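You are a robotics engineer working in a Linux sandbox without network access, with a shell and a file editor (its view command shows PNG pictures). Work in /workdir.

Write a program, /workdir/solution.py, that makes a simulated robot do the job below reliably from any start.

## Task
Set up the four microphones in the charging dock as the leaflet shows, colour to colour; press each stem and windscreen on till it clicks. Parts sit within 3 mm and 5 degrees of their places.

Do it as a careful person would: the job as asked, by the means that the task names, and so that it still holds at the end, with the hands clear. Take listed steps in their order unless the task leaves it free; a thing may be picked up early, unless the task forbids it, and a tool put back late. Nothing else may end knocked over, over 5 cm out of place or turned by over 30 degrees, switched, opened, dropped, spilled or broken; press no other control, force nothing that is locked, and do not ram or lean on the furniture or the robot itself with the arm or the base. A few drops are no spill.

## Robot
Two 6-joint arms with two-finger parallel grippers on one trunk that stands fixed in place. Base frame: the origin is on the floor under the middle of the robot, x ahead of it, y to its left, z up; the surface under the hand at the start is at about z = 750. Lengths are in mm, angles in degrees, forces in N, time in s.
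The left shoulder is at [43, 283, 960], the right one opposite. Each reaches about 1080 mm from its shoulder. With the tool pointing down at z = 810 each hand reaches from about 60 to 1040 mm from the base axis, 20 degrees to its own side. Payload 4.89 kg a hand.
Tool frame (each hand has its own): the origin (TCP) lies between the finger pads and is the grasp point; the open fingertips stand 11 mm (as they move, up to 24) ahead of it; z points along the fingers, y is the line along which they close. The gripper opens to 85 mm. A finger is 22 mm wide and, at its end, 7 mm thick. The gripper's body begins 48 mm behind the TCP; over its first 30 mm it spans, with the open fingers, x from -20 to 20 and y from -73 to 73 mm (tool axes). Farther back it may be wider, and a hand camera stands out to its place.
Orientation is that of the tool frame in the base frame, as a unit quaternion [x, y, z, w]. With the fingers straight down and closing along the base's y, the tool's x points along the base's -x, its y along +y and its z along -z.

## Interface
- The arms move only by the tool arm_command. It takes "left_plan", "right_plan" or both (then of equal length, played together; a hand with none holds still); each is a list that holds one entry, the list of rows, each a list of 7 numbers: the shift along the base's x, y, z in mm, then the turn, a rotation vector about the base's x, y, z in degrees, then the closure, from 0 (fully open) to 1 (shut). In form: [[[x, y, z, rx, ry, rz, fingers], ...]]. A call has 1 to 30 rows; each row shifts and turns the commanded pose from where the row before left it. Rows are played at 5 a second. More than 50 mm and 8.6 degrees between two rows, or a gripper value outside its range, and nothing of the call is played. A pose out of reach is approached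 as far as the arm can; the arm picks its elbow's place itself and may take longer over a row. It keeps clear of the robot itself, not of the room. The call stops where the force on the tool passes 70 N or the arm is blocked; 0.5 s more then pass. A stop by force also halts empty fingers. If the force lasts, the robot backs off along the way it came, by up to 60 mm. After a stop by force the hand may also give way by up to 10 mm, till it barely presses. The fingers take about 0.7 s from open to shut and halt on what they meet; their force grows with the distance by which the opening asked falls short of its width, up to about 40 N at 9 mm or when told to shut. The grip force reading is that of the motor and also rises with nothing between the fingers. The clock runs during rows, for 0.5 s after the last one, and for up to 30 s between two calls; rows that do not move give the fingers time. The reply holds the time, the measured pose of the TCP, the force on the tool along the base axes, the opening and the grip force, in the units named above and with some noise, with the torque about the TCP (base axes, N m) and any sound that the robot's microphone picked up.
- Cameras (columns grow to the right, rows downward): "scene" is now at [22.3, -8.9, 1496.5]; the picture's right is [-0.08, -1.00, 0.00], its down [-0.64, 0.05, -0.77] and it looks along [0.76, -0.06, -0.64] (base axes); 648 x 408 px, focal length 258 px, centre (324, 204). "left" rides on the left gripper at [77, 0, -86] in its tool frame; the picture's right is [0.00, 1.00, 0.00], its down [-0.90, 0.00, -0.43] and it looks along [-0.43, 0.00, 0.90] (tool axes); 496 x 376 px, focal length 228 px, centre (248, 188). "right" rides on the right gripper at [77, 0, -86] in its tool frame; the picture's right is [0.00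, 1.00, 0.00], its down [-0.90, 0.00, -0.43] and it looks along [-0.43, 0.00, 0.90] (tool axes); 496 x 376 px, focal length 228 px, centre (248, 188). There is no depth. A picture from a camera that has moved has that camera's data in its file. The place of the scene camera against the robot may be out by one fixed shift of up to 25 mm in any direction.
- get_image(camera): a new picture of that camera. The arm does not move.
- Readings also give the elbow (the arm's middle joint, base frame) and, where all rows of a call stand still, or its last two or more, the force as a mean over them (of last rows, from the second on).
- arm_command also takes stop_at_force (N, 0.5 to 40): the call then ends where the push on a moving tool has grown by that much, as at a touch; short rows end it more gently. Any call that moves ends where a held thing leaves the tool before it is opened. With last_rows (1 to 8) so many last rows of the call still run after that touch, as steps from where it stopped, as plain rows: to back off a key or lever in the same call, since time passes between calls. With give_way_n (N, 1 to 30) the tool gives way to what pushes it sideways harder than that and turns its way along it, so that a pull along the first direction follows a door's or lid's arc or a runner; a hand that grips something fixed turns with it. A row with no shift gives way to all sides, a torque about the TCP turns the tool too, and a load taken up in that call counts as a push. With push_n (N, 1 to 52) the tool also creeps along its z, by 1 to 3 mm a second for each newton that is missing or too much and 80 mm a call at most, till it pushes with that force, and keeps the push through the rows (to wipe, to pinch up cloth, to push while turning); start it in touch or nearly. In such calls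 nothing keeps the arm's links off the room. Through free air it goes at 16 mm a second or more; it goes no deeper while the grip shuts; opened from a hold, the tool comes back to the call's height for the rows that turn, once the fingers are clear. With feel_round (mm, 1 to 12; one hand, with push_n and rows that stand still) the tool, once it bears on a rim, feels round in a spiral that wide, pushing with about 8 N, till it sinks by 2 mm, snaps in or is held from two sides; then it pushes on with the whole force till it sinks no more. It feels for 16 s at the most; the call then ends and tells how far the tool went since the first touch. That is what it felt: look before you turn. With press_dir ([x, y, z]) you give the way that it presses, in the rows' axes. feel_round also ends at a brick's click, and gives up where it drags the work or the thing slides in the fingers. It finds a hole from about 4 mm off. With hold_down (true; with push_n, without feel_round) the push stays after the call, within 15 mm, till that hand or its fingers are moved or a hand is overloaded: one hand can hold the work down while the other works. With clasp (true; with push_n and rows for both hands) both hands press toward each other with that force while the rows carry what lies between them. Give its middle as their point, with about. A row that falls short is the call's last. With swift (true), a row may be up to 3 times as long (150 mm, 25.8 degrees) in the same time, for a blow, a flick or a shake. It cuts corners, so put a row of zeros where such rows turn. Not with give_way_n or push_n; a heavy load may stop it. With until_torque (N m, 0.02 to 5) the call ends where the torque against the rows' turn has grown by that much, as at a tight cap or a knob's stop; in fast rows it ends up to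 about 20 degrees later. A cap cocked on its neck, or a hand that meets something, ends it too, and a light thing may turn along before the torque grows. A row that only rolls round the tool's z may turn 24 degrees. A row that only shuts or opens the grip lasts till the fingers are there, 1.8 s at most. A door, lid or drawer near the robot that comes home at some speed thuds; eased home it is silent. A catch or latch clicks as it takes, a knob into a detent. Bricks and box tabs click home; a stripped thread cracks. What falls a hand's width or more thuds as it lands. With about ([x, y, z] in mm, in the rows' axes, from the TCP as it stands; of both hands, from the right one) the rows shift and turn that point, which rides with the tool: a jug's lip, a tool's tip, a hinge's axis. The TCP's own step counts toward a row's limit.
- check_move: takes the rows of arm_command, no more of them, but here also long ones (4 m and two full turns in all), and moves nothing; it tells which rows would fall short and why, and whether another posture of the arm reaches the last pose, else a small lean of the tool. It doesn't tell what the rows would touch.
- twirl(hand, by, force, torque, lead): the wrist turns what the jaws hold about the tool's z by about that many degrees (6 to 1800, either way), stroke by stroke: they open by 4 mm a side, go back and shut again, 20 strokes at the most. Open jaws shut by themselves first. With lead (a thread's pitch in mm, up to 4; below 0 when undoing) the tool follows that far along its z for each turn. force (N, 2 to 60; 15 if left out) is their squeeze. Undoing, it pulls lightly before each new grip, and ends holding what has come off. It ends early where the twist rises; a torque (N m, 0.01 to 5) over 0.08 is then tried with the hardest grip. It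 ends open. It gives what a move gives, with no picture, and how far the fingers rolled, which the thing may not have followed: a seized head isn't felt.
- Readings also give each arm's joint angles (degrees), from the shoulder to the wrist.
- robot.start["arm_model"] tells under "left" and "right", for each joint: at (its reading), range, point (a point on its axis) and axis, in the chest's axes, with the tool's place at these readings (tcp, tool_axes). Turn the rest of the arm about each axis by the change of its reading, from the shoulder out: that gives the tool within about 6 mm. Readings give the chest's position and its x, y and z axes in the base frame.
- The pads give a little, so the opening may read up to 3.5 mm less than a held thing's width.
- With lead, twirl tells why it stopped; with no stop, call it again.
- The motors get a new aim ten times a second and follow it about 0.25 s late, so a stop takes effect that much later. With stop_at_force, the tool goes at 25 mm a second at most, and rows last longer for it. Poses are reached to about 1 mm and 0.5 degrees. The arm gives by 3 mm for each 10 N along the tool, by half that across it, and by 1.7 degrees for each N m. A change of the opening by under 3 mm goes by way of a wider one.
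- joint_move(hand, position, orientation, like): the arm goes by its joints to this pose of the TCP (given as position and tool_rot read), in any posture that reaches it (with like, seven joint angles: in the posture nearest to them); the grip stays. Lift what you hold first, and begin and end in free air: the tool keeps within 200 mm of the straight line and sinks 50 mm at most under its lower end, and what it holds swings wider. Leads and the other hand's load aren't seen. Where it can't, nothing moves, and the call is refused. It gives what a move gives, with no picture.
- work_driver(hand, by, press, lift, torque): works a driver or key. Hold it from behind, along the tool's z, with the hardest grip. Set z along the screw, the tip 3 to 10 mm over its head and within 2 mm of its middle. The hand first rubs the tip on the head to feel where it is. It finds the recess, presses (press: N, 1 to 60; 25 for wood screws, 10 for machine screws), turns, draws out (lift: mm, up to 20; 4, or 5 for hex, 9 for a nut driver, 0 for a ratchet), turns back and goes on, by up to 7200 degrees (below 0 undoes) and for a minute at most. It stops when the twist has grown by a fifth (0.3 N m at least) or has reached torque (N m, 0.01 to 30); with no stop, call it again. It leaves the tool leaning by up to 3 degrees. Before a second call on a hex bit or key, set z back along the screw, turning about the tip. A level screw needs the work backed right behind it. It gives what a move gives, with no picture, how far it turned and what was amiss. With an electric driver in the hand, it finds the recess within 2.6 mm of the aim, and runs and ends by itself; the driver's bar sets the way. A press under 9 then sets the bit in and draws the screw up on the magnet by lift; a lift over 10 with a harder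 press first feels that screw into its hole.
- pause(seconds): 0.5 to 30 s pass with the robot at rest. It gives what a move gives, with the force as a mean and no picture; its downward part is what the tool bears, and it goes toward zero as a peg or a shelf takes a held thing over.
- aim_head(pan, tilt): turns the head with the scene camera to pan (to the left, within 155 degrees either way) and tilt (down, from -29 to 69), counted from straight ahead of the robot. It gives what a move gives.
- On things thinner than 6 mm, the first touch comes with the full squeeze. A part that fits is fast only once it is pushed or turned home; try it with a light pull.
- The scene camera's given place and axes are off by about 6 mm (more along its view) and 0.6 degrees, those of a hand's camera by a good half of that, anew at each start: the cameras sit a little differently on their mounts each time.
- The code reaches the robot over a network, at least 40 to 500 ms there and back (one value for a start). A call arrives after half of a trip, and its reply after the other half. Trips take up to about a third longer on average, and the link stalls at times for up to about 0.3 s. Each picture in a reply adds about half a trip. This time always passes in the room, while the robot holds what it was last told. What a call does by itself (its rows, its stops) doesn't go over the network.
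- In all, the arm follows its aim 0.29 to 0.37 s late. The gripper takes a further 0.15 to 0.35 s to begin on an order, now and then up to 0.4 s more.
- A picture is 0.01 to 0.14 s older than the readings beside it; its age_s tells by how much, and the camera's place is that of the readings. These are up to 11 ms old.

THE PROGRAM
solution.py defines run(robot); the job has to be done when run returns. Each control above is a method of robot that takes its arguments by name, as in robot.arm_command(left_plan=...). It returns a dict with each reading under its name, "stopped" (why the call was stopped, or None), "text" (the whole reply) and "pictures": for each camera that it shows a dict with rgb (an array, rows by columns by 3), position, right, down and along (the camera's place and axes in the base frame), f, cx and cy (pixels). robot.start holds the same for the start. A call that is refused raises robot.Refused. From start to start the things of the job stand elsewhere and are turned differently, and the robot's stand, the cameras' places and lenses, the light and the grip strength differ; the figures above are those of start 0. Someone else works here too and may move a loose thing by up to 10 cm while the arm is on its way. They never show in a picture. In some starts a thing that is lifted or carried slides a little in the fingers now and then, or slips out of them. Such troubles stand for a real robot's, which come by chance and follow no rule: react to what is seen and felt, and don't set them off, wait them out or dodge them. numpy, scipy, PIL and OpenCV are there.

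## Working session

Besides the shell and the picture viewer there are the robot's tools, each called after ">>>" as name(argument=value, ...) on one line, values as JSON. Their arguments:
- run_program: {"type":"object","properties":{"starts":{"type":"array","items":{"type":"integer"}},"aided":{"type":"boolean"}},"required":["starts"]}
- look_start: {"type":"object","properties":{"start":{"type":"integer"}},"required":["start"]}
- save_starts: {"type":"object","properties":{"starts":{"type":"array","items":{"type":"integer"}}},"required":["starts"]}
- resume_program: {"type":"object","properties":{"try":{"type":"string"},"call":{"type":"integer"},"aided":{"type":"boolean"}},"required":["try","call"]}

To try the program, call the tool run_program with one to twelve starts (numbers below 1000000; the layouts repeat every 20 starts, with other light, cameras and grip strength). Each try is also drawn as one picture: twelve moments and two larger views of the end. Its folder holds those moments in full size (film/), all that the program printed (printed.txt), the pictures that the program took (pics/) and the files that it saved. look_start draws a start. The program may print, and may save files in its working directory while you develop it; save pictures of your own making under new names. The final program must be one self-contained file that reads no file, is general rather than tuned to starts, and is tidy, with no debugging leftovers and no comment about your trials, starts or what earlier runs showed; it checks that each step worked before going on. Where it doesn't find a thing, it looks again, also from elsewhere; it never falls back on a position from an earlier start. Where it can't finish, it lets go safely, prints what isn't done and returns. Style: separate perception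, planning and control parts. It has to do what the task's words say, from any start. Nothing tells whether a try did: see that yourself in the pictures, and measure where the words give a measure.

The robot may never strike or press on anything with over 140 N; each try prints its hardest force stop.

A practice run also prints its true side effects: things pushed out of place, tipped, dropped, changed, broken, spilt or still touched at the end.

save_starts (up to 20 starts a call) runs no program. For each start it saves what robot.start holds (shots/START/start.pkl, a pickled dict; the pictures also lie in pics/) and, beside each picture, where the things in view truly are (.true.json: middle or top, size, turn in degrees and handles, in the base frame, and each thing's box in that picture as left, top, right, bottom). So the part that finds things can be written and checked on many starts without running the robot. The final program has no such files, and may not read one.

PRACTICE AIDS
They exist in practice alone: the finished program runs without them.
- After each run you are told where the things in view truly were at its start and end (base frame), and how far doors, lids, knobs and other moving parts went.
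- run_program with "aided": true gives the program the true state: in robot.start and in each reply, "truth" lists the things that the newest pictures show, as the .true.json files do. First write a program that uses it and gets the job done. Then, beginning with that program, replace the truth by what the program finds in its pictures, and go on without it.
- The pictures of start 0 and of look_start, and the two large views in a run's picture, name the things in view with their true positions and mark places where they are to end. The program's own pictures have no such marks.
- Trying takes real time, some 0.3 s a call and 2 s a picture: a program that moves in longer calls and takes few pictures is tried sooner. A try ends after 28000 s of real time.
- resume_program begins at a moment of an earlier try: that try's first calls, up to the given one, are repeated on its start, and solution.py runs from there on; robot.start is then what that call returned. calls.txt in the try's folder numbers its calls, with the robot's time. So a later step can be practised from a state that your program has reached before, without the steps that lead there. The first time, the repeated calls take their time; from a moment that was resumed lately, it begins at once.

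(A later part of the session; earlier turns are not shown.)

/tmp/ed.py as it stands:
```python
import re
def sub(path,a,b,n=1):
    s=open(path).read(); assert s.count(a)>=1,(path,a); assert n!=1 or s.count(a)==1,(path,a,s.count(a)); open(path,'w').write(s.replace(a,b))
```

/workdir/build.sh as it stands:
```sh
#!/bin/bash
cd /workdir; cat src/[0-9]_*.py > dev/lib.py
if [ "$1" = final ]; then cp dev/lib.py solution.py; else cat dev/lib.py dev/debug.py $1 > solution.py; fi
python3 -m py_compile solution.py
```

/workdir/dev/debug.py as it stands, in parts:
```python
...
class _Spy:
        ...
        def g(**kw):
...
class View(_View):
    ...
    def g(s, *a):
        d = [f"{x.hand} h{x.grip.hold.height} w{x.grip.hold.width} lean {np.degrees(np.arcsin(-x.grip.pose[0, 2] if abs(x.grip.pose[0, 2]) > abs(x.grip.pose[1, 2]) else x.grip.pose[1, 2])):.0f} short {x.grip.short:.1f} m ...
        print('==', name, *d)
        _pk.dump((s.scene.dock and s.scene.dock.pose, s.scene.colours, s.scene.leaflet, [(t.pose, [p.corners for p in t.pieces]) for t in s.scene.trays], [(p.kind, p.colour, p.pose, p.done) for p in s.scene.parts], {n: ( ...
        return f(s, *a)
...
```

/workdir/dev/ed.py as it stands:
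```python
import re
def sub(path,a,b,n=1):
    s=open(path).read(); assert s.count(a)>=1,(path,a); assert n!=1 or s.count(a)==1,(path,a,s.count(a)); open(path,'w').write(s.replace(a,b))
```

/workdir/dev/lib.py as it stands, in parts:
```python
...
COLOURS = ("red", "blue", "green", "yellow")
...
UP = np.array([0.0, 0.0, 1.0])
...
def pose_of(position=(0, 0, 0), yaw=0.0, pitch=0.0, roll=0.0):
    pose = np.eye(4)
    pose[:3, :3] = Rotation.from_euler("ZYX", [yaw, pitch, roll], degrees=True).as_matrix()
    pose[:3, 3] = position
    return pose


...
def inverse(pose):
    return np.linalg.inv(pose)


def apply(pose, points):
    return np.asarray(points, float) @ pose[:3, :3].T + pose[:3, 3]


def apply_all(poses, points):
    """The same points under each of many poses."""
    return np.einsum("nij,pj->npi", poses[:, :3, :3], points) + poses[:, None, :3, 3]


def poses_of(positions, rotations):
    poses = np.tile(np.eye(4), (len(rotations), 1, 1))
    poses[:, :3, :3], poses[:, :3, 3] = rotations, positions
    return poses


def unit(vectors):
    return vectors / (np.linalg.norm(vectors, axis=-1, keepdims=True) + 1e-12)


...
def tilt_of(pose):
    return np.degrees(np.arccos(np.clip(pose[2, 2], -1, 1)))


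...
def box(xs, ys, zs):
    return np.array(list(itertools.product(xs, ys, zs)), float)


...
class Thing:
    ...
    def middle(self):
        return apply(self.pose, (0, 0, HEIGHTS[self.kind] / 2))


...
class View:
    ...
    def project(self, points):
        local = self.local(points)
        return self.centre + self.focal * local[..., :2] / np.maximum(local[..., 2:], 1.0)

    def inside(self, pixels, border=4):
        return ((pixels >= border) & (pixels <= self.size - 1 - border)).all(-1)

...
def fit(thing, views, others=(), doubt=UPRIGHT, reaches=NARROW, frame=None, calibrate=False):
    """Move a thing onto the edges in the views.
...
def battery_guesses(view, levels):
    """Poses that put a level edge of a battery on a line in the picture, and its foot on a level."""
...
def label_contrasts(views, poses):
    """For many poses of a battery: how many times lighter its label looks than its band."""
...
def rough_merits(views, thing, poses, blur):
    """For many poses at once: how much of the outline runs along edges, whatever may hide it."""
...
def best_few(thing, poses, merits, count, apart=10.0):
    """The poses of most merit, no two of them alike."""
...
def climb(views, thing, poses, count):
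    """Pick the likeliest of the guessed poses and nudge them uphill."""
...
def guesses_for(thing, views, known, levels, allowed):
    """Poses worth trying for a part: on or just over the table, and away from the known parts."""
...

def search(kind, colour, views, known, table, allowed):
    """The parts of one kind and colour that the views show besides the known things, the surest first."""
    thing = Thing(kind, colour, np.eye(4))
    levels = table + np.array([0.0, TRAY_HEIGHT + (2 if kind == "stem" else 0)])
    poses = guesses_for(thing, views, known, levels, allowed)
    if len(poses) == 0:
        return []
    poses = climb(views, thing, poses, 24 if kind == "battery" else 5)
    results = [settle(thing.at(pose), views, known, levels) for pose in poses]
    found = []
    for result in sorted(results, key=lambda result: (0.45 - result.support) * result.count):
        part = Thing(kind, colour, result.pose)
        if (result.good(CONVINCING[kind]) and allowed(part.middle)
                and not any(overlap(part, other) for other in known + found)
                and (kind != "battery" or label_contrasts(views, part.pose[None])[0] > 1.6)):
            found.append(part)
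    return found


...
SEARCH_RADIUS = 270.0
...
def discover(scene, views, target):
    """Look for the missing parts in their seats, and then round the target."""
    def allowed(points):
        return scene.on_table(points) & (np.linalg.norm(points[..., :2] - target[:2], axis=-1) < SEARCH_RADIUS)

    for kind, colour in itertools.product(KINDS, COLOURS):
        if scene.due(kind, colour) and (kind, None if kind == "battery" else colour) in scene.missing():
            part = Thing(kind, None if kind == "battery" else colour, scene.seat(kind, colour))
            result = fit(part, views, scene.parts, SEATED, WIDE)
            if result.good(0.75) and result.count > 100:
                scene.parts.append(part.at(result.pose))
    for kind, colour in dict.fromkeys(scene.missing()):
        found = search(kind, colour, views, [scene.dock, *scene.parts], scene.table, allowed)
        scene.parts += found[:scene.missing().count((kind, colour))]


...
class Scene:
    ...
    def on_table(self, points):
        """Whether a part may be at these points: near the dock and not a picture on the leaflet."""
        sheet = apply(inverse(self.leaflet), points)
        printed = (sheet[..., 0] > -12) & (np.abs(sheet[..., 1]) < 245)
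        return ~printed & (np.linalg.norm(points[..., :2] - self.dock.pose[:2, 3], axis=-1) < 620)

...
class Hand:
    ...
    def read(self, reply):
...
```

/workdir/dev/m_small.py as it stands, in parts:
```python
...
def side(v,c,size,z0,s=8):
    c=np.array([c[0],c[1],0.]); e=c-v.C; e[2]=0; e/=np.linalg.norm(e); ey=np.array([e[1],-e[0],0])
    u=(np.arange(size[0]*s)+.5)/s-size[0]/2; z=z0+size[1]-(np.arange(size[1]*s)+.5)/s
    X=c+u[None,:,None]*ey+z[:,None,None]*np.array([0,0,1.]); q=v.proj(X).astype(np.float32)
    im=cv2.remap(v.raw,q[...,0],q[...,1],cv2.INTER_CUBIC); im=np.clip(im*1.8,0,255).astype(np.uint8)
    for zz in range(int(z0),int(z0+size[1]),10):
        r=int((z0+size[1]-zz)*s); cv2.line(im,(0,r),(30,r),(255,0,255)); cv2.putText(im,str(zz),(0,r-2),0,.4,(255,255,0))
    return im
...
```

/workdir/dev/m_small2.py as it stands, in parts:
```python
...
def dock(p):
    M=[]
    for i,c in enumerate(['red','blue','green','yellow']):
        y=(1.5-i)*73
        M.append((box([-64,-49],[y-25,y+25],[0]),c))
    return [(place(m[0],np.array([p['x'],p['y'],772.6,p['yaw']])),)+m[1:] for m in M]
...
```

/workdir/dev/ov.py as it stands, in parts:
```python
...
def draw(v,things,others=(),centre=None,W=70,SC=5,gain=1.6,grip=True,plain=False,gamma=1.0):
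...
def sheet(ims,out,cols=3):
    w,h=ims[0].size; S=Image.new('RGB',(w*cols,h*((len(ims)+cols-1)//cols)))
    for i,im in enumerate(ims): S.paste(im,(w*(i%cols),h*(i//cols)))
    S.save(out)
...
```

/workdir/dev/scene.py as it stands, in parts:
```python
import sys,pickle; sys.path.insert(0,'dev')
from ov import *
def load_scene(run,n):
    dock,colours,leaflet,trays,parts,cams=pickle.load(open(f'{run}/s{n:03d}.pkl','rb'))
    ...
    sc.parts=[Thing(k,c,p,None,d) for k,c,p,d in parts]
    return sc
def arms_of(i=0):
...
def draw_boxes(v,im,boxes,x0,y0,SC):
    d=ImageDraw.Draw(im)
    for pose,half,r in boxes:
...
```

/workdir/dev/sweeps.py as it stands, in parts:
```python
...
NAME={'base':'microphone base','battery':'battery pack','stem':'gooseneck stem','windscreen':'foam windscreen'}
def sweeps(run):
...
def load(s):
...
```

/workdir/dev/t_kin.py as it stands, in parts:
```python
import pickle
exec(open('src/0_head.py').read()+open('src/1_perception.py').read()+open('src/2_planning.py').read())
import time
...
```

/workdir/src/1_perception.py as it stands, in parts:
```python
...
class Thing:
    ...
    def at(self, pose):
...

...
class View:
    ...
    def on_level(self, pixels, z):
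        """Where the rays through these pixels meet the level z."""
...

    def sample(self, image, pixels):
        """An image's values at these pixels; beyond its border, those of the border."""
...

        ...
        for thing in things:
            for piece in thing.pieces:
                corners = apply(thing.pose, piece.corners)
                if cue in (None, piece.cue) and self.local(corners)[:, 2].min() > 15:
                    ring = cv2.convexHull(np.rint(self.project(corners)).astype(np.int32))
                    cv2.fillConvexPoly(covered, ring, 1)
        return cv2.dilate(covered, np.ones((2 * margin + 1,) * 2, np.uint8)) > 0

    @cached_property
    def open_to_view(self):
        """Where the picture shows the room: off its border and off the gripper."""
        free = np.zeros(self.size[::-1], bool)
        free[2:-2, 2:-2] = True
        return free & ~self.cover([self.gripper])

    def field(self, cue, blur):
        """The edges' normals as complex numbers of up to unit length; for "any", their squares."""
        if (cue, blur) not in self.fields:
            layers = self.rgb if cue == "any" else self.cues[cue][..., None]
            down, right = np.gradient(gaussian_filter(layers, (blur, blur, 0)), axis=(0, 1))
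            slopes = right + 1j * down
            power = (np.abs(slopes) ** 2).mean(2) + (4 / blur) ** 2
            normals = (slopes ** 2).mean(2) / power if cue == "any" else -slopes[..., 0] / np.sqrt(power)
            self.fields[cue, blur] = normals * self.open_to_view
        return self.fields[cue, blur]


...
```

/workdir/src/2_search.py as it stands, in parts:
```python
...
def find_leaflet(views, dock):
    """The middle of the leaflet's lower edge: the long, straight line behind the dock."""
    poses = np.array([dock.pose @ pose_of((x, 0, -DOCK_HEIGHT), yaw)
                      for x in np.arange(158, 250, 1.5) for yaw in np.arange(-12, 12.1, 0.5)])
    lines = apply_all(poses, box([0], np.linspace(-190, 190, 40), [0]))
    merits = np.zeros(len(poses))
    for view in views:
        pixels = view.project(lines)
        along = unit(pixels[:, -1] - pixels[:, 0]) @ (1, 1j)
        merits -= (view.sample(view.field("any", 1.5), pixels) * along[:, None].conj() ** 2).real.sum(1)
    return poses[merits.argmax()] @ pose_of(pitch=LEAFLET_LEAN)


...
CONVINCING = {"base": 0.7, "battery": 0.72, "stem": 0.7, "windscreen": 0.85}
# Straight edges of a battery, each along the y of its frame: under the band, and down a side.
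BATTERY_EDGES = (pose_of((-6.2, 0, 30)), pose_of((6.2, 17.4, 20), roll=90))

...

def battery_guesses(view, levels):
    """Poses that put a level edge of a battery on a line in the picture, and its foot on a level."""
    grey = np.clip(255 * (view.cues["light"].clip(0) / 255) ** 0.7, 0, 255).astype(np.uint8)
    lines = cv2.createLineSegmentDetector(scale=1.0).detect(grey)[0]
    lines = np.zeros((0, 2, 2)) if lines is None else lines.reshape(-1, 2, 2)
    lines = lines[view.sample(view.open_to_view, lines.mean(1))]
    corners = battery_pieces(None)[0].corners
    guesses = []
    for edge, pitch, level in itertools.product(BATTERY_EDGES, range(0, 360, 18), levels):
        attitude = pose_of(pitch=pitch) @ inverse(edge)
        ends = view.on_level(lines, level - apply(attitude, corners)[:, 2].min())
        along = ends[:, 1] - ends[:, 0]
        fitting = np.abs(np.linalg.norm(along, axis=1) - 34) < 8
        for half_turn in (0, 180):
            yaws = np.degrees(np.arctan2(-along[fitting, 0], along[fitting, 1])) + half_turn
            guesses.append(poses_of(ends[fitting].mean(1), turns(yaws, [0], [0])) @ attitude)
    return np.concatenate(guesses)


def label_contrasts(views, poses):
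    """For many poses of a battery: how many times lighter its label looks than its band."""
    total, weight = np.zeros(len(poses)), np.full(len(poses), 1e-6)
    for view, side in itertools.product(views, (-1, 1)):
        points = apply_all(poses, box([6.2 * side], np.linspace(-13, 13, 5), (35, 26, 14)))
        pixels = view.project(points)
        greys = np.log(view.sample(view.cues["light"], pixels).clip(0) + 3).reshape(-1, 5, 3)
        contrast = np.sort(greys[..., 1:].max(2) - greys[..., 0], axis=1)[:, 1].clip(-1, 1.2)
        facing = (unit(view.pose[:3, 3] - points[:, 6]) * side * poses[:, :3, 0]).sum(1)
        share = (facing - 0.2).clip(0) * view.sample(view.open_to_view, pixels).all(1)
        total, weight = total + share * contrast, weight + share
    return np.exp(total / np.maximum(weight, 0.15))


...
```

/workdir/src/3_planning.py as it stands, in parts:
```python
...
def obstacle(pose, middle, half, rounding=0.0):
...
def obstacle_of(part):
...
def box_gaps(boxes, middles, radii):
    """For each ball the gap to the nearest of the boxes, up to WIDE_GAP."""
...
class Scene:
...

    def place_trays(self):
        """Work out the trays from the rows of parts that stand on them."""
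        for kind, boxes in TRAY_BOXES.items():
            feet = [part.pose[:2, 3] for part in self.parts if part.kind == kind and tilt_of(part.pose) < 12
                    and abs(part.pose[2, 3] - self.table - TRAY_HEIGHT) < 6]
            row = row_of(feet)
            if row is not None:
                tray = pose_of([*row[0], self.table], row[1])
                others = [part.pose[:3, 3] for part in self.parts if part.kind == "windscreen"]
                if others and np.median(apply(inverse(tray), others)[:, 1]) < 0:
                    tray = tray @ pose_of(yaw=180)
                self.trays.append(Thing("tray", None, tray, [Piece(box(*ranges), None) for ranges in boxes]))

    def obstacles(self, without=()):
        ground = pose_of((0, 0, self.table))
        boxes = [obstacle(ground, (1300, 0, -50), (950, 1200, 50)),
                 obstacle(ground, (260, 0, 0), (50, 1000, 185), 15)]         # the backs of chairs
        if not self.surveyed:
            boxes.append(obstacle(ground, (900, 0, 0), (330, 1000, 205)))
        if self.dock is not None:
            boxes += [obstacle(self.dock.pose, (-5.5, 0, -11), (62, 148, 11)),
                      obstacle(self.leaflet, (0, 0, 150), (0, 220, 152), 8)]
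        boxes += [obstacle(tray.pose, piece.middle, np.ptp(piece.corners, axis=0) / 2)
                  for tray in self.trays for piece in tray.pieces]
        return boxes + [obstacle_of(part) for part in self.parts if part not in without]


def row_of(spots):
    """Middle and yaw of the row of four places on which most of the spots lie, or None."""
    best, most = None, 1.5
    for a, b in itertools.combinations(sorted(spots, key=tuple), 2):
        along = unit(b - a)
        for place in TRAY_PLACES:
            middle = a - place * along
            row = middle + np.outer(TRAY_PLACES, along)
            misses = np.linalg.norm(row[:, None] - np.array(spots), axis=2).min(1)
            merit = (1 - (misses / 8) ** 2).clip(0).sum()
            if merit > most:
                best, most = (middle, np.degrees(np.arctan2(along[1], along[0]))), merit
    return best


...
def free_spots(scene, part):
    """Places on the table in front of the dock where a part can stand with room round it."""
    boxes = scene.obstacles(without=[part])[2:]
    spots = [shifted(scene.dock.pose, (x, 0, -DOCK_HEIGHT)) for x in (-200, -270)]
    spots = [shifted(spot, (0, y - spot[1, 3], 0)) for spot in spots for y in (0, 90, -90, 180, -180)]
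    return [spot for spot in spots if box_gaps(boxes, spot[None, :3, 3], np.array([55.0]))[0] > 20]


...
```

```bash
cd /workdir && export OMP_NUM_THREADS=1 OPENBLAS_NUM_THREADS=1 && cat > dev/t_sweep.py <<'E'
"""search benchmark on the saved sweeps: t_sweep.py kind [step] [runglob]"""
import sys,time; sys.path.insert(0,'dev')
from sweeps import *
import lib
kind=sys.argv[1]; step=int(sys.argv[2]) if len(sys.argv)>2 else 1
ALL=[s for s in pickle.load(open('/tmp/sweeps.pkl','rb')) if re.search(sys.argv[3] if len(sys.argv)>3 else '',s['run'])]
part=os.environ.get('PART'); seen={}; R=dict(hit=0,miss=0,false=0); t0=time.time()
def prep(s,kind):
    sc,views,T=load(s); true=[(t['centre'],t['tilt']) for t in T if t['name']==NAME[kind]]
    O=[(c,t) for k,c,t in s['odd'] if k==kind]
    keep=[]
    for p in sc.parts:
        near=[t for t in T if t['name']==NAME[p.kind] and np.linalg.norm(p.middle-t['centre'])<5]
        inview=any(v.inside(v.project(p.middle)) for v in views)
        if (near or not inview) and not (p.kind==kind and any(np.linalg.norm(p.middle-c)<8 for c,_ in O)): keep.append(p)
    sc.parts=keep
    return sc,views,true,O
if __name__=='__main__':
  for i,s in enumerate(ALL):
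    O=[(c,t) for k,c,t in s['odd'] if k==kind]
    key=(s['run'],tuple(np.round(s['target'][:2]/60)),tuple(tuple(np.round(c/10)) for c,_ in O)); seen[key]=seen.get(key,0)+1
    if seen[key]>1 or (not O and (kind!='battery' or i%step)): continue
    if part and i%2!=int(part): continue
    sc,views,true,O=prep(s,kind)
    def allowed(points): return sc.on_table(points)&(np.linalg.norm(points[...,:2]-s['target'][:2],axis=-1)<SEARCH_RADIUS)
    F=[]
    for colour in [None] if kind=='battery' else [c for c in COLOURS if sc.part(kind,c) is None]:
        F+=search(kind,colour,views,sc,allowed)[:9 if kind=='battery' else 1]
    out=[]
    for c,t in O:
        f=[p for p in F if np.linalg.norm(p.middle-c)<4 and abs(tilt_of(p.pose)-t)<9]; R['hit' if f else 'miss']+=1
        out.append(f"ok t{t} e{np.linalg.norm(f[0].middle-c):.1f}" if f else f'MISS {c} t{t}')
    for j,p in enumerate(F):
        if not any(np.linalg.norm(p.middle-c)<4 and abs(tilt_of(p.pose)-t)<9 for c,t in true):
            r=fit(p,views,sc.solids,(.01,)*6,(2,)); R['false']+=1; out.append(f'FALSE#{j} {p.middle.round()} t{tilt_of(p.pose):.0f} s{r.support:.2f} n{r.count}')
    if out: print(i,s['run'][5:],s['n'],s['target'][:2],*out,flush=True)
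  print(R,round(time.time()-t0),'s')
E
python3 - <<'E'
import sys; sys.path.insert(0,'dev')
from ed import sub
sub('src/2_search.py','''def search(kind, colour, views, known, table, allowed):
    """The parts of one kind and colour that the views show besides the known things, the surest first."""
    thing = Thing(kind, colour, np.eye(4))
    levels = table + ''','''def search(kind, colour, views, scene, allowed):
    """The parts of one kind and colour that the views show besides the known things, the surest first."""
    thing, known = Thing(kind, colour, np.eye(4)), [scene.dock, *scene.parts]
    levels = scene.table + ''')
sub('src/2_search.py','search(kind, colour, views, [scene.dock, *scene.parts], scene.table, allowed)','search(kind, colour, views, scene, allowed)')
E
./build.sh; (PART=0 python3 dev/t_sweep.py battery 3 > /tmp/o0 &  PART=1 python3 dev/t_sweep.py battery 3 > /tmp/o1; wait); sort -n /tmp/o0 /tmp/o1
```

```text
{'hit': 5, 'miss': 12, 'false': 4} 92 s
{'hit': 6, 'miss': 15, 'false': 7} 100 s
17 011_start13 140 [655.  -7.] ok t90 e1.2
21 011_start13 256 [866. 105.] MISS [876. 136. 790.] t0 FALSE#0 [854. -63. 769.] t0 s0.54 n175 FALSE#1 [852.  14. 769.] t0 s0.57 n159
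22 011_start13 263 [805. -85.] MISS [876. 136. 790.] t0
23 011_start13 272 [805. 155.] ok t0 e0.6
24 011_start13 295 [845. -85.] FALSE#0 [851.  27. 769.] t0 s0.61 n150
27 011_start13 320 [775. 385.] FALSE#0 [908. 193. 773.] t33 s0.79 n370
30 011_start13 347 [805. 155.] FALSE#0 [907. 188. 774.] t28 s0.77 n242
42 011_start13 527 [ 822. -129.] ok t90 e1.3
43 011_start13 536 [805. -85.] ok t90 e1.3
51 011_start14 182 [666. -23.] MISS [593.  38. 757.] t90 FALSE#0 [594.  38. 762.] t112 s0.79 n483
53 011_start14 257 [ 587. -136.] ok t90 e0.9
60 011_start14 397 [805. -26.] ok t90 e0.8 FALSE#1 [913. 150. 772.] t30 s0.81 n322
68 011_start14 528 [733.  16.] ok t90 e1.1
70 011_start14 597 [813.   2.] MISS [593.  38. 757.] t90
87 011_start15 100 [652. -83.] FALSE#0 [ 794. -202.  757.] t90 s0.84 n50
91 011_start15 205 [746. -37.] MISS [674. -66. 770.] t180
92 011_start15 214 [806. -85.] MISS [674. -66. 770.] t180
93 011_start15 259 [846. -85.] ok t180 e1.1
94 011_start15 299 [ 800. -125.] MISS [674. -65. 770.] t180
95 011_start15 308 [806. -85.] MISS [674. -65. 770.] t180
96 011_start15 328 [ 666. -131.] MISS [674. -65. 770.] t180
102 011_start15 509 [823.  72.] MISS [671. -64. 770.] t180 FALSE#0 [932. 187. 774.] t29 s0.79 n309
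104 011_start15 558 [804.  26.] MISS [671. -64. 770.] t180
109 011_start16 153 [ 836. -195.] MISS [ 830. -157.  811.] t52 FALSE#0 [851. -44. 770.] t0 s0.62 n153
110 011_start16 162 [806. -84.] MISS [ 830. -157.  811.] t52
114 011_start16 327 [806. -84.] ok t90 e1.0
115 011_start16 349 [ 613. -130.] ok t90 e0.6
116 011_start16 358 [806. -84.] MISS [ 572. -104.  768.] t90
119 011_start16 520 [827.  44.] MISS [820. 109. 806.] t0
120 011_start16 527 [806. -84.] MISS [820. 109. 806.] t0
121 011_start16 560 [ 854. -120.] MISS [821. 109. 806.] t0
123 011_start16 608 [838. -23.] MISS [821. 109. 806.] t0
125 011_start16 690 [801.  36.] MISS [820. 109. 806.] t0
127 011_start16 760 [787. 142.] MISS [820. 107. 806.] t0
131 011_start16 812 [786. 141.] MISS [821. 103. 806.] t0
132 011_start16 821 [806. -84.] MISS [821. 103. 806.] t0
133 011_start16 845 [835. 114.] MISS [821. 103. 806.] t0
135 011_start16 863 [806. 156.] MISS [821. 103. 806.] t0 FALSE#0 [825. 103. 808.] t10 s0.79 n488
136 011_start16 872 [846. -84.] MISS [821. 103. 806.] t0
137 011_start16 881 [975. 287.] MISS [821. 103. 806.] t0
138 011_start16 888 [605. 196.] ok t0 e2.8
145 011_start16 955 [933. 147.] MISS [821. 103. 806.] t0
```

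```bash
cd /workdir && export OMP_NUM_THREADS=1 OPENBLAS_NUM_THREADS=1 && cat > dev/v_sweep.py <<'E'
import sys; sys.path.insert(0,'dev')
from sweeps import *
ALL=pickle.load(open('/tmp/sweeps.pkl','rb')); ims=[]; kind=sys.argv[1]; W=int(os.environ.get('W',45)); SC=int(os.environ.get('SC',3))
for i in map(int,sys.argv[2:]):
    s=ALL[i]; sc,views,T=load(s); c=[c for k,c,t in s['odd'] if k==kind][0]
    row=[draw(v,[],centre=v.project(c),W=W,SC=SC,plain=True,gain=1.2,gamma=0.7) for v in views]
    ims+=row+[Image.new('RGB',row[0].size)]*(4-len(row))
sheet(ims,'/tmp/a.png',4)
E
python3 dev/v_sweep.py battery 21 51 91 109 119 116
```

```text
(no output)
```

View /tmp/a.png

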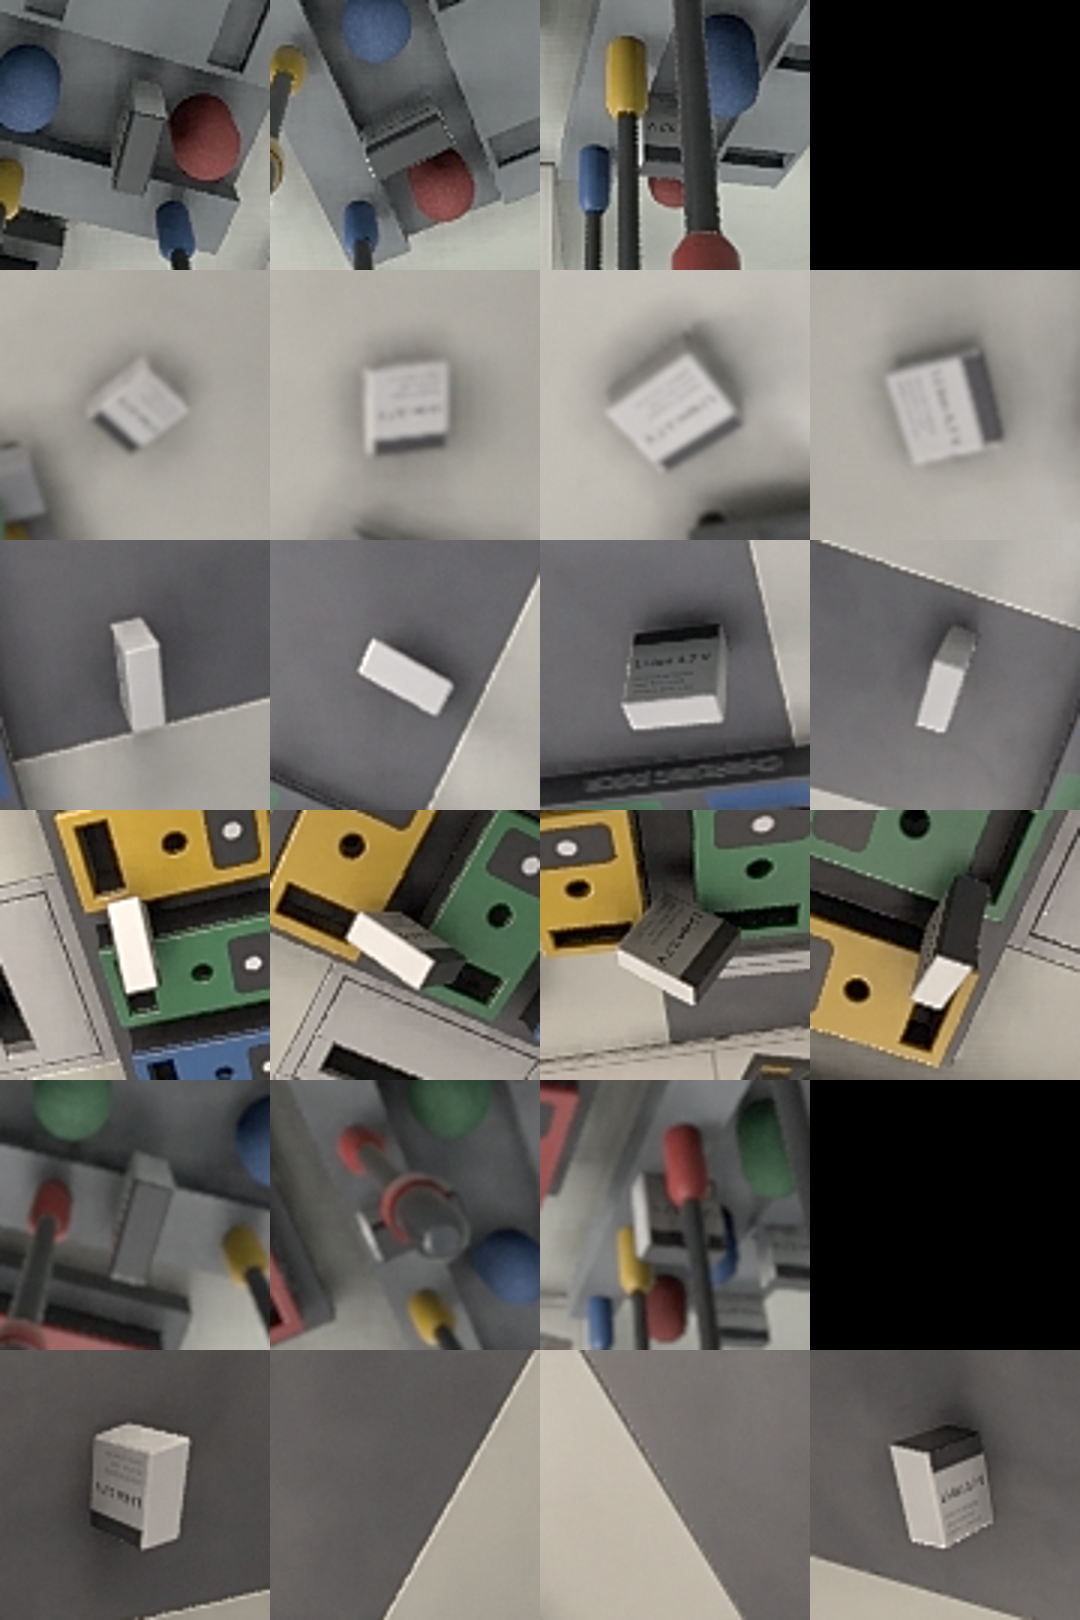

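```bash
cd /workdir && export OMP_NUM_THREADS=1 OPENBLAS_NUM_THREADS=1 && cat > dev/d_sweep.py <<'E'
"""where the battery search loses a true battery"""
import sys,time; sys.argv=[sys.argv[0],'battery','1','']+sys.argv[1:]; sys.path.insert(0,'dev')
from t_sweep import *
TP=pickle.load(open('/tmp/tp.pkl','rb')) if os.path.exists('/tmp/tp.pkl') else {}
def true_pose(i,sc,views,c,tilt):
    if i in TP: return TP[i]
    t=Thing('battery',None,np.eye(4)); R=Rotation.from_euler('ZYZ',box(np.arange(0,360,6),[tilt],np.arange(0,180,15 if 5<tilt<175 else 180)),degrees=True).as_matrix()
    P=poses_of(c-R@[0,0,20],R); m=rough_merits(views,t,P,1.5); P=best_few(t,P,m,8,5) if 5<tilt<175 else P[np.argsort(-m)[:6]]
    rs=[fit(t.at(p),views,sc.solids,(1,1,1,3,3,3),frame=pose_of(c)) for p in P]
    TP[i]=max(rs,key=lambda r:r.count*(r.support-0.45)).pose; pickle.dump(TP,open('/tmp/tp.pkl','wb')); return TP[i]
def gap(P,T):
    M=np.array([(0,0,0),(0,0,40),(0,18,20),(0,-18,20.)]); A=apply_all(P,M)
    return np.minimum(*[np.linalg.norm(A-apply(T@pose_of(yaw=y),M),axis=2).max(1) for y in(0,180)])
if __name__=='__main__':
  for i in map(int,sys.argv[4:]):
    s=ALL[i]; sc,views,true,O=prep(s,'battery'); c,tilt=O[0]; T=true_pose(i,sc,views,c,tilt); t=Thing('battery',None,T)
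    r=fit(t,views,sc.solids,(.01,)*6,(2,)); known=[sc.dock,*sc.parts]; levels=sc.table+np.array([0,20.])
    def allowed(points): return sc.on_table(points)&(np.linalg.norm(points[...,:2]-s['target'][:2],axis=-1)<SEARCH_RADIUS)
    G=np.concatenate([battery_guesses(v,[*levels,levels[0]+44]) for v in views]); G2=guesses_for(t,views,known,levels,allowed)
    m=rough_merits(views,t,G2,1.5); g=gap(G2,T); C=climb(views,t,G2,24)
    print(i,c,tilt,f"s{r.support:.2f} n{r.count} con {label_contrasts(views,T[None])[0]:.2f} m {rough_merits(views,t,T[None],1.5)[0]:.0f}/{rough_merits(views,t,T[None],1.0)[0]:.0f} | guesses {len(G)} gap {gap(G,T).min():.1f} | {len(G2)} gap {g.min():.1f} rank {(m>m[g<7].max(initial=-1e9)).sum()} top {m.max():.0f} | climb gap {gap(C,T).min():.1f} #{gap(C,T).argmin()} m {rough_merits(views,t,C[[0,-1]],1.0).round()}")
E
python3 dev/d_sweep.py 21 22 51 70 91 92 94 96 102 109 110 116 119 120 123 127 135
```

```text
21 [876. 136. 790.] 0 s0.86 n318 con 1.25 m 395/422 | guesses 45968 gap 3.0 | 4182 gap 15.2 rank 4182 top 448 | climb gap 61.1 #17 m [510. 374.]
22 [876. 136. 790.] 0 s0.91 n191 con 2.89 m 258/287 | guesses 61264 gap 7.1 | 5872 gap 7.1 rank 5872 top 568 | climb gap 112.1 #17 m [662. 490.]
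51 [593.  38. 757.] 90 s0.69 n494 con 3.05 m 689/674 | guesses 52478 gap 2.5 | 4039 gap 2.5 rank 0 top 801 | climb gap 2.6 #1 m [825. 528.]
70 [593.  38. 757.] 90 s0.86 n207 con 3.32 m 253/245 | guesses 39414 gap 1.3 | 4205 gap 1.3 rank 193 top 484 | climb gap 195.3 #18 m [560. 382.]
91 [674. -66. 770.] 180 s0.89 n307 con 3.32 m 443/461 | guesses 60148 gap 1.8 | 6027 gap 1.8 rank 127 top 628 | climb gap 159.3 #23 m [766. 556.]
92 [674. -66. 770.] 180 s0.84 n379 con 2.73 m 445/442 | guesses 60520 gap 2.3 | 5942 gap 2.3 rank 174 top 572 | climb gap 166.8 #23 m [681. 502.]
94 [674. -65. 770.] 180 s0.84 n379 con 2.84 m 453/453 | guesses 51970 gap 1.7 | 5258 gap 1.7 rank 25 top 527 | climb gap 131.7 #7 m [586. 453.]
96 [674. -65. 770.] 180 s0.88 n284 con 3.32 m 422/433 | guesses 49506 gap 4.3 | 4618 gap 4.3 rank 253 top 660 | climb gap 101.2 #14 m [731. 550.]
102 [671. -64. 770.] 180 s0.90 n200 con 1.00 m 214/217 | guesses 55436 gap 3.4 | 4591 gap 7.1 rank 4591 top 582 | climb gap 127.1 #22 m [661. 457.]
109 [ 830. -157.  811.] 52 s0.82 n456 con 3.29 m 518/584 | guesses 42484 gap 15.3 | 4464 gap 19.5 rank 4464 top 542 | climb gap 61.7 #7 m [639. 431.]
110 [ 830. -157.  811.] 52 s0.85 n548 con 3.12 m 686/781 | guesses 57106 gap 16.7 | 5435 gap 16.7 rank 5435 top 540 | climb gap 59.6 #16 m [628. 468.]
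116 [ 572. -104.  768.] 90 s0.87 n280 con 3.32 m 343/351 | guesses 57228 gap 1.2 | 6056 gap 1.2 rank 295 top 573 | climb gap 228.5 #13 m [690. 519.]
119 [820. 109. 806.] 0 s0.79 n336 con 2.05 m 306/323 | guesses 47966 gap 7.8 | 4483 gap 15.6 rank 4483 top 422 | climb gap 85.2 #5 m [629. 392.]
120 [820. 109. 806.] 0 s0.81 n327 con 1.62 m 391/430 | guesses 57266 gap 8.9 | 6230 gap 17.4 rank 6230 top 571 | climb gap 90.9 #17 m [647. 493.]
123 [821. 109. 806.] 0 s0.90 n337 con 1.30 m 360/434 | guesses 46488 gap 18.5 | 4801 gap 23.5 rank 4801 top 377 | climb gap 101.6 #9 m [422. 334.]
127 [820. 107. 806.] 0 s0.86 n570 con 3.03 m 698/742 | guesses 57102 gap 7.3 | 4576 gap 11.3 rank 4576 top 679 | climb gap 100.6 #15 m [777. 503.]
135 [821. 103. 806.] 0 s0.86 n560 con 3.13 m 595/629 | guesses 58020 gap 7.6 | 4557 gap 11.7 rank 4557 top 621 | climb gap 7.6 #8 m [727. 475.]
```

```bash
cd /workdir && export OMP_NUM_THREADS=1 OPENBLAS_NUM_THREADS=1 && git status 2>/dev/null | head -1; cp -r src dev/src_v2 && python3 - <<'E'
import sys; sys.path.insert(0,'dev')
from ed import sub
s=open('src/2_search.py').read()
i=s.index('def battery_guesses'); j=s.index('def label_contrasts')
s=s[:i]+'''def raised_edges(views, scene, allowed):
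    """The two ends of each straight edge of a battery's size that stands off the table and the known things."""
    heights, slopes = box(scene.table + np.arange(0.0, 100.0, 3.0), np.arange(-15.0, 16.0, 3.0), [0]).T[:2]
    levels = heights[:, None] + np.outer(slopes, (-1, 1))
    edges = []
    for view in views:
        ends = view.on_level(view.lines[:, None], levels[..., None])
        votes = np.full(ends.shape[:2], -np.inf)
        fitting = np.abs(np.linalg.norm(ends[..., 1, :] - ends[..., 0, :], axis=2) - 33) < 11
        points = np.linspace(ends[fitting][:, 0], ends[fitting][:, 1], 7, axis=1)[:, 1:-1]
        votes[fitting] = sum(other.on_edge(points).clip(0) ** 2 for other in views if other is not view)
        best = (votes - 0.01 * np.abs(slopes)).argmax(1)
        edges.append(ends[np.arange(len(ends)), best][votes.max(1) > 0.4])
    edges = np.concatenate(edges)
    return edges[allowed(edges.mean(1))]


def battery_guesses(edges):
    """Poses that put one of a battery's edges on one of the given edges."""
    edges = np.concatenate([edges, edges[:, ::-1]])
    along = unit(edges[:, 1] - edges[:, 0])
    across = unit(np.cross(along, UP))
    frames = poses_of(edges.mean(1), np.stack([across, along, np.cross(across, along)], axis=2))
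    attitudes = [pose_of(pitch=pitch) @ inverse(edge) for pitch in range(0, 360, 15) for edge in BATTERY_EDGES]
    return (frames[:, None] @ np.array(attitudes)).reshape(-1, 4, 4)


'''+s[j:]
open('src/2_search.py','w').write(s)
sub('src/2_search.py','''# Straight edges of a battery, each along the y of its frame: under the band, and down a side.
BATTERY_EDGES = (pose_of((-6.2, 0, 30)), pose_of((6.2, 17.4, 20), roll=90))''','''# The long edges of a battery, each along the y of its frame: across its face, and down its sides.
BATTERY_EDGES = ([pose_of((-6.2, 0, z)) for z in (0, 30, 40)]
                 + [pose_of((6.2, y, 20), roll=90) for y in (-17.4, 17.4)])''')
sub('src/1_perception.py','''    def field(self, cue, blur):''','''    @cached_property
    def lines(self):
        """The two ends of each short, straight edge in the picture."""
        grey = np.clip(255 * (self.cues["light"].clip(0) / 255) ** 0.7, 0, 255).astype(np.uint8)
        lines = cv2.createLineSegmentDetector(scale=1.0).detect(grey)[0]
        lines = np.zeros((0, 2, 2)) if lines is None else lines.reshape(-1, 2, 2)
        lengths = np.linalg.norm(lines[:, 1] - lines[:, 0], axis=1)
        return lines[self.sample(self.open_to_view, lines.mean(1)) & (lengths > 11) & (lengths < 60)]

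    def on_edge(self, points):
        """For many straight rows of points: how well each runs along an edge, from -1 to 1."""
        pixels = self.project(points)
        along = unit(pixels[:, -1] - pixels[:, 0]) @ (1, 1j)
        return -(self.sample(self.field("any", 1.5), pixels).mean(1) * along.conj() ** 2).real

    def field(self, cue, blur):''')
sub('src/2_search.py','''    merits = np.zeros(len(poses))
    for view in views:
        pixels = view.project(lines)
        along = unit(pixels[:, -1] - pixels[:, 0]) @ (1, 1j)
        merits -= (view.sample(view.field("any", 1.5), pixels) * along[:, None].conj() ** 2).real.sum(1)
    return poses[merits.argmax()]''','''    return poses[sum(view.on_edge(lines) for view in views).argmax()]''')
sub('src/3_planning.py','''    def place_trays(self):''','''    def room(self, points):
        """How far each point is from the table and the known things."""
        return box_gaps(self.furnishings(), points, np.zeros(len(points)))

    def place_trays(self):''')
s=open('src/3_planning.py').read()
i=s.index('    def obstacles(self'); j=s.index('def row_of')
s=s[:i]+'''    def furnishings(self, without=()):
        """Boxes round the table and what is known to be on it."""
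        boxes = [obstacle(pose_of(self.table * UP), (1300, 0, -50), (950, 1200, 50))]
        if self.dock is not None:
            boxes += [obstacle(self.dock.pose, (-5.5, 0, -11), (62, 148, 11)),
                      obstacle(self.leaflet, (0, 0, 150), (0, 220, 152), 8)]
        boxes += [obstacle(tray.pose, piece.middle, np.ptp(piece.corners, axis=0) / 2)
                  for tray in self.trays for piece in tray.pieces]
        return boxes + [obstacle_of(part) for part in self.parts if part not in without]

    def obstacles(self, without=()):
        """Boxes that the arms keep clear of; before the survey, all the space in which parts may stand."""
        ground = pose_of(self.table * UP)
        boxes = [obstacle(ground, (260, 0, 0), (50, 1000, 185), 15)]         # the backs of chairs
        if not self.surveyed:
            boxes.append(obstacle(ground, (900, 0, 0), (330, 1000, 205)))
        return boxes + self.furnishings(without)


'''+s[j:]
open('src/3_planning.py','w').write(s)
sub('src/3_planning.py','scene.obstacles(without=[part])[2:]','scene.furnishings(without=[part])[1:]')
E
./build.sh
cat > dev/d2_sweep.py <<'E'
import sys; sys.path.insert(0,'dev')
from d_sweep import *
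for i in map(int,sys.argv[4:]):
    s=ALL[i]; sc,views,true,O=prep(s,'battery'); c,tilt=O[0]; T=true_pose(i,sc,views,c,tilt); t=Thing('battery',None,T); t0=time.time()
    def allowed(points): return sc.on_table(points)&(np.linalg.norm(points[...,:2]-s['target'][:2],axis=-1)<SEARCH_RADIUS)&(sc.room(points)>4)
    E=raised_edges(views,sc,allowed); t1=time.time()
    G=battery_guesses(E); G=G[allowed(apply_all(G,np.array([[0,0,20.]]))[:,0])]; con=label_contrasts(views,G); G2=G[con>1.4]
    m=rough_merits(views,t,G2,1.5); g=gap(G2,T); t2=time.time(); C=climb(views,t,G2,24)
    print(i,c,tilt,f"edges {len(E)} near {(np.linalg.norm(E.mean(1)-c,axis=1)<26).sum()} {t1-t0:.1f}s | guesses {len(G)} gap {gap(G,T).min():.1f} | {len(G2)} gap {g.min():.1f} rank {(m>m[g<7].max(initial=-1e9)).sum()} top {m.max():.0f} {t2-t1:.1f}s | climb gap {gap(C,T).min():.1f} #{gap(C,T).argmin()} m {rough_merits(views,t,C[[0,-1]],1.0).round()}")
E
python3 dev/d2_sweep.py 21 22 51 70 91 92 94 96 102 109 110 116 119 120 123 127 135
```

```text
21 [876. 136. 790.] 0 edges 156 near 4 0.2s | guesses 31951 gap 3.2 | 4744 gap 14.4 rank 4744 top 420 0.8s | climb gap 45.0 #13 m [479. 334.]
22 [876. 136. 790.] 0 edges 212 near 1 0.3s | guesses 42299 gap 25.3 | 5352 gap 31.0 rank 5352 top 504 1.3s | climb gap 153.5 #13 m [553. 417.]
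51 [593.  38. 757.] 90 edges 171 near 21 0.2s | guesses 33922 gap 3.2 | 4331 gap 3.2 rank 0 top 819 1.1s | climb gap 4.2 #0 m [799. 447.]
70 [593.  38. 757.] 90 edges 177 near 0 0.2s | guesses 35354 gap 50.1 | 4832 gap 50.3 rank 4832 top 449 0.9s | climb gap 276.1 #6 m [586. 310.]
91 [674. -66. 770.] 180 edges 173 near 11 0.3s | guesses 35557 gap 0.5 | 4711 gap 0.5 rank 7 top 553 1.0s | climb gap 0.6 #22 m [662. 455.]
92 [674. -66. 770.] 180 edges 189 near 21 0.3s | guesses 39619 gap 0.8 | 4962 gap 0.8 rank 1 top 436 1.2s | climb gap 2.9 #8 m [525. 366.]
94 [674. -65. 770.] 180 edges 223 near 19 0.3s | guesses 44784 gap 1.0 | 5859 gap 1.0 rank 3 top 462 1.3s | climb gap 1.3 #10 m [537. 390.]
96 [674. -65. 770.] 180 edges 153 near 13 0.2s | guesses 30606 gap 0.7 | 4956 gap 0.7 rank 34 top 617 0.9s | climb gap 87.2 #19 m [627. 488.]
102 [671. -64. 770.] 180 edges 184 near 8 0.2s | guesses 38995 gap 2.4 | 4354 gap 6.1 rank 1521 top 517 1.1s | climb gap 138.6 #18 m [636. 345.]
109 [ 830. -157.  811.] 52 edges 147 near 9 0.2s | guesses 28607 gap 2.0 | 3784 gap 2.0 rank 0 top 492 0.9s | climb gap 1.6 #1 m [580. 362.]
110 [ 830. -157.  811.] 52 edges 182 near 13 0.3s | guesses 37485 gap 2.3 | 5266 gap 2.3 rank 0 top 605 1.1s | climb gap 1.8 #0 m [714. 399.]
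116 [ 572. -104.  768.] 90 edges 167 near 7 0.3s | guesses 35020 gap 1.0 | 4213 gap 1.0 rank 20 top 504 1.1s | climb gap 226.2 #14 m [615. 378.]
119 [820. 109. 806.] 0 edges 178 near 2 0.2s | guesses 35645 gap 6.1 | 4547 gap 11.3 rank 4547 top 465 0.8s | climb gap 96.3 #15 m [525. 337.]
120 [820. 109. 806.] 0 edges 199 near 9 0.3s | guesses 40825 gap 2.5 | 5373 gap 4.4 rank 10 top 520 1.3s | climb gap 93.9 #7 m [593. 387.]
123 [821. 109. 806.] 0 edges 179 near 6 0.2s | guesses 34832 gap 6.6 | 4809 gap 6.6 rank 111 top 424 0.8s | climb gap 104.5 #7 m [447. 286.]
127 [820. 107. 806.] 0 edges 153 near 12 0.2s | guesses 30781 gap 1.7 | 3831 gap 1.7 rank 0 top 684 0.9s | climb gap 2.2 #0 m [742. 465.]
135 [821. 103. 806.] 0 edges 129 near 11 0.2s | guesses 25824 gap 2.0 | 2932 gap 2.0 rank 0 top 609 0.7s | climb gap 1.8 #1 m [652. 377.]
```

```bash
cd /workdir && export OMP_NUM_THREADS=1 OPENBLAS_NUM_THREADS=1 && cat > dev/v2_sweep.py <<'E'
import sys; sys.path.insert(0,'dev')
from d_sweep import *
i=int(sys.argv[4]); s=ALL[i]; sc,views,true,O=prep(s,'battery'); t=Thing('battery',None,np.eye(4))
def allowed(points): return sc.on_table(points)&(np.linalg.norm(points[...,:2]-s['target'][:2],axis=-1)<SEARCH_RADIUS)&(sc.room(points)>4)
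E=raised_edges(views,sc,allowed); G=battery_guesses(E); G=G[allowed(apply_all(G,np.array([[0,0,20.]]))[:,0])]; G2=G[label_contrasts(views,G)>1.4]
C=climb(views,t,G2,12); ims=[]
for v in views:
    im=Image.fromarray((255*np.clip(v.raw*1.2/255,0,1)**0.7).astype(np.uint8)).resize((992,752),Image.BICUBIC); d=ImageDraw.Draw(im)
    for e in E: d.line([tuple(p) for p in (v.project(e)+0.5)*2],fill=(0,255,255))
    draw_boxes(v,im,[obstacle_of(t.at(p)) for p in C],0,0,2); ims.append(im)
sheet(ims,'/tmp/a.png',2)
print([(t.at(p).middle.round().tolist(),round(tilt_of(p)),round(sc.room(t.at(p).middle[None])[0])) for p in C])
E
python3 dev/v2_sweep.py 116
```

```text
[([1048.0, -104.0, 790.0], 106, -1), ([784.0, 26.0, 796.0], 73, -1), ([922.0, -105.0, 783.0], 108, 32), ([935.0, -126.0, 756.0], 106, 5), ([923.0, -89.0, 780.0], 109, 29), ([784.0, -189.0, 804.0], 80, 7), ([822.0, -194.0, 798.0], 58, 1), ([919.0, -96.0, 754.0], 31, 4), ([891.0, -97.0, 798.0], 17, 38), ([768.0, -198.0, 805.0], 59, 8), ([935.0, -68.0, 752.0], 100, 2), ([744.0, 25.0, 786.0], 76, 13)]
```

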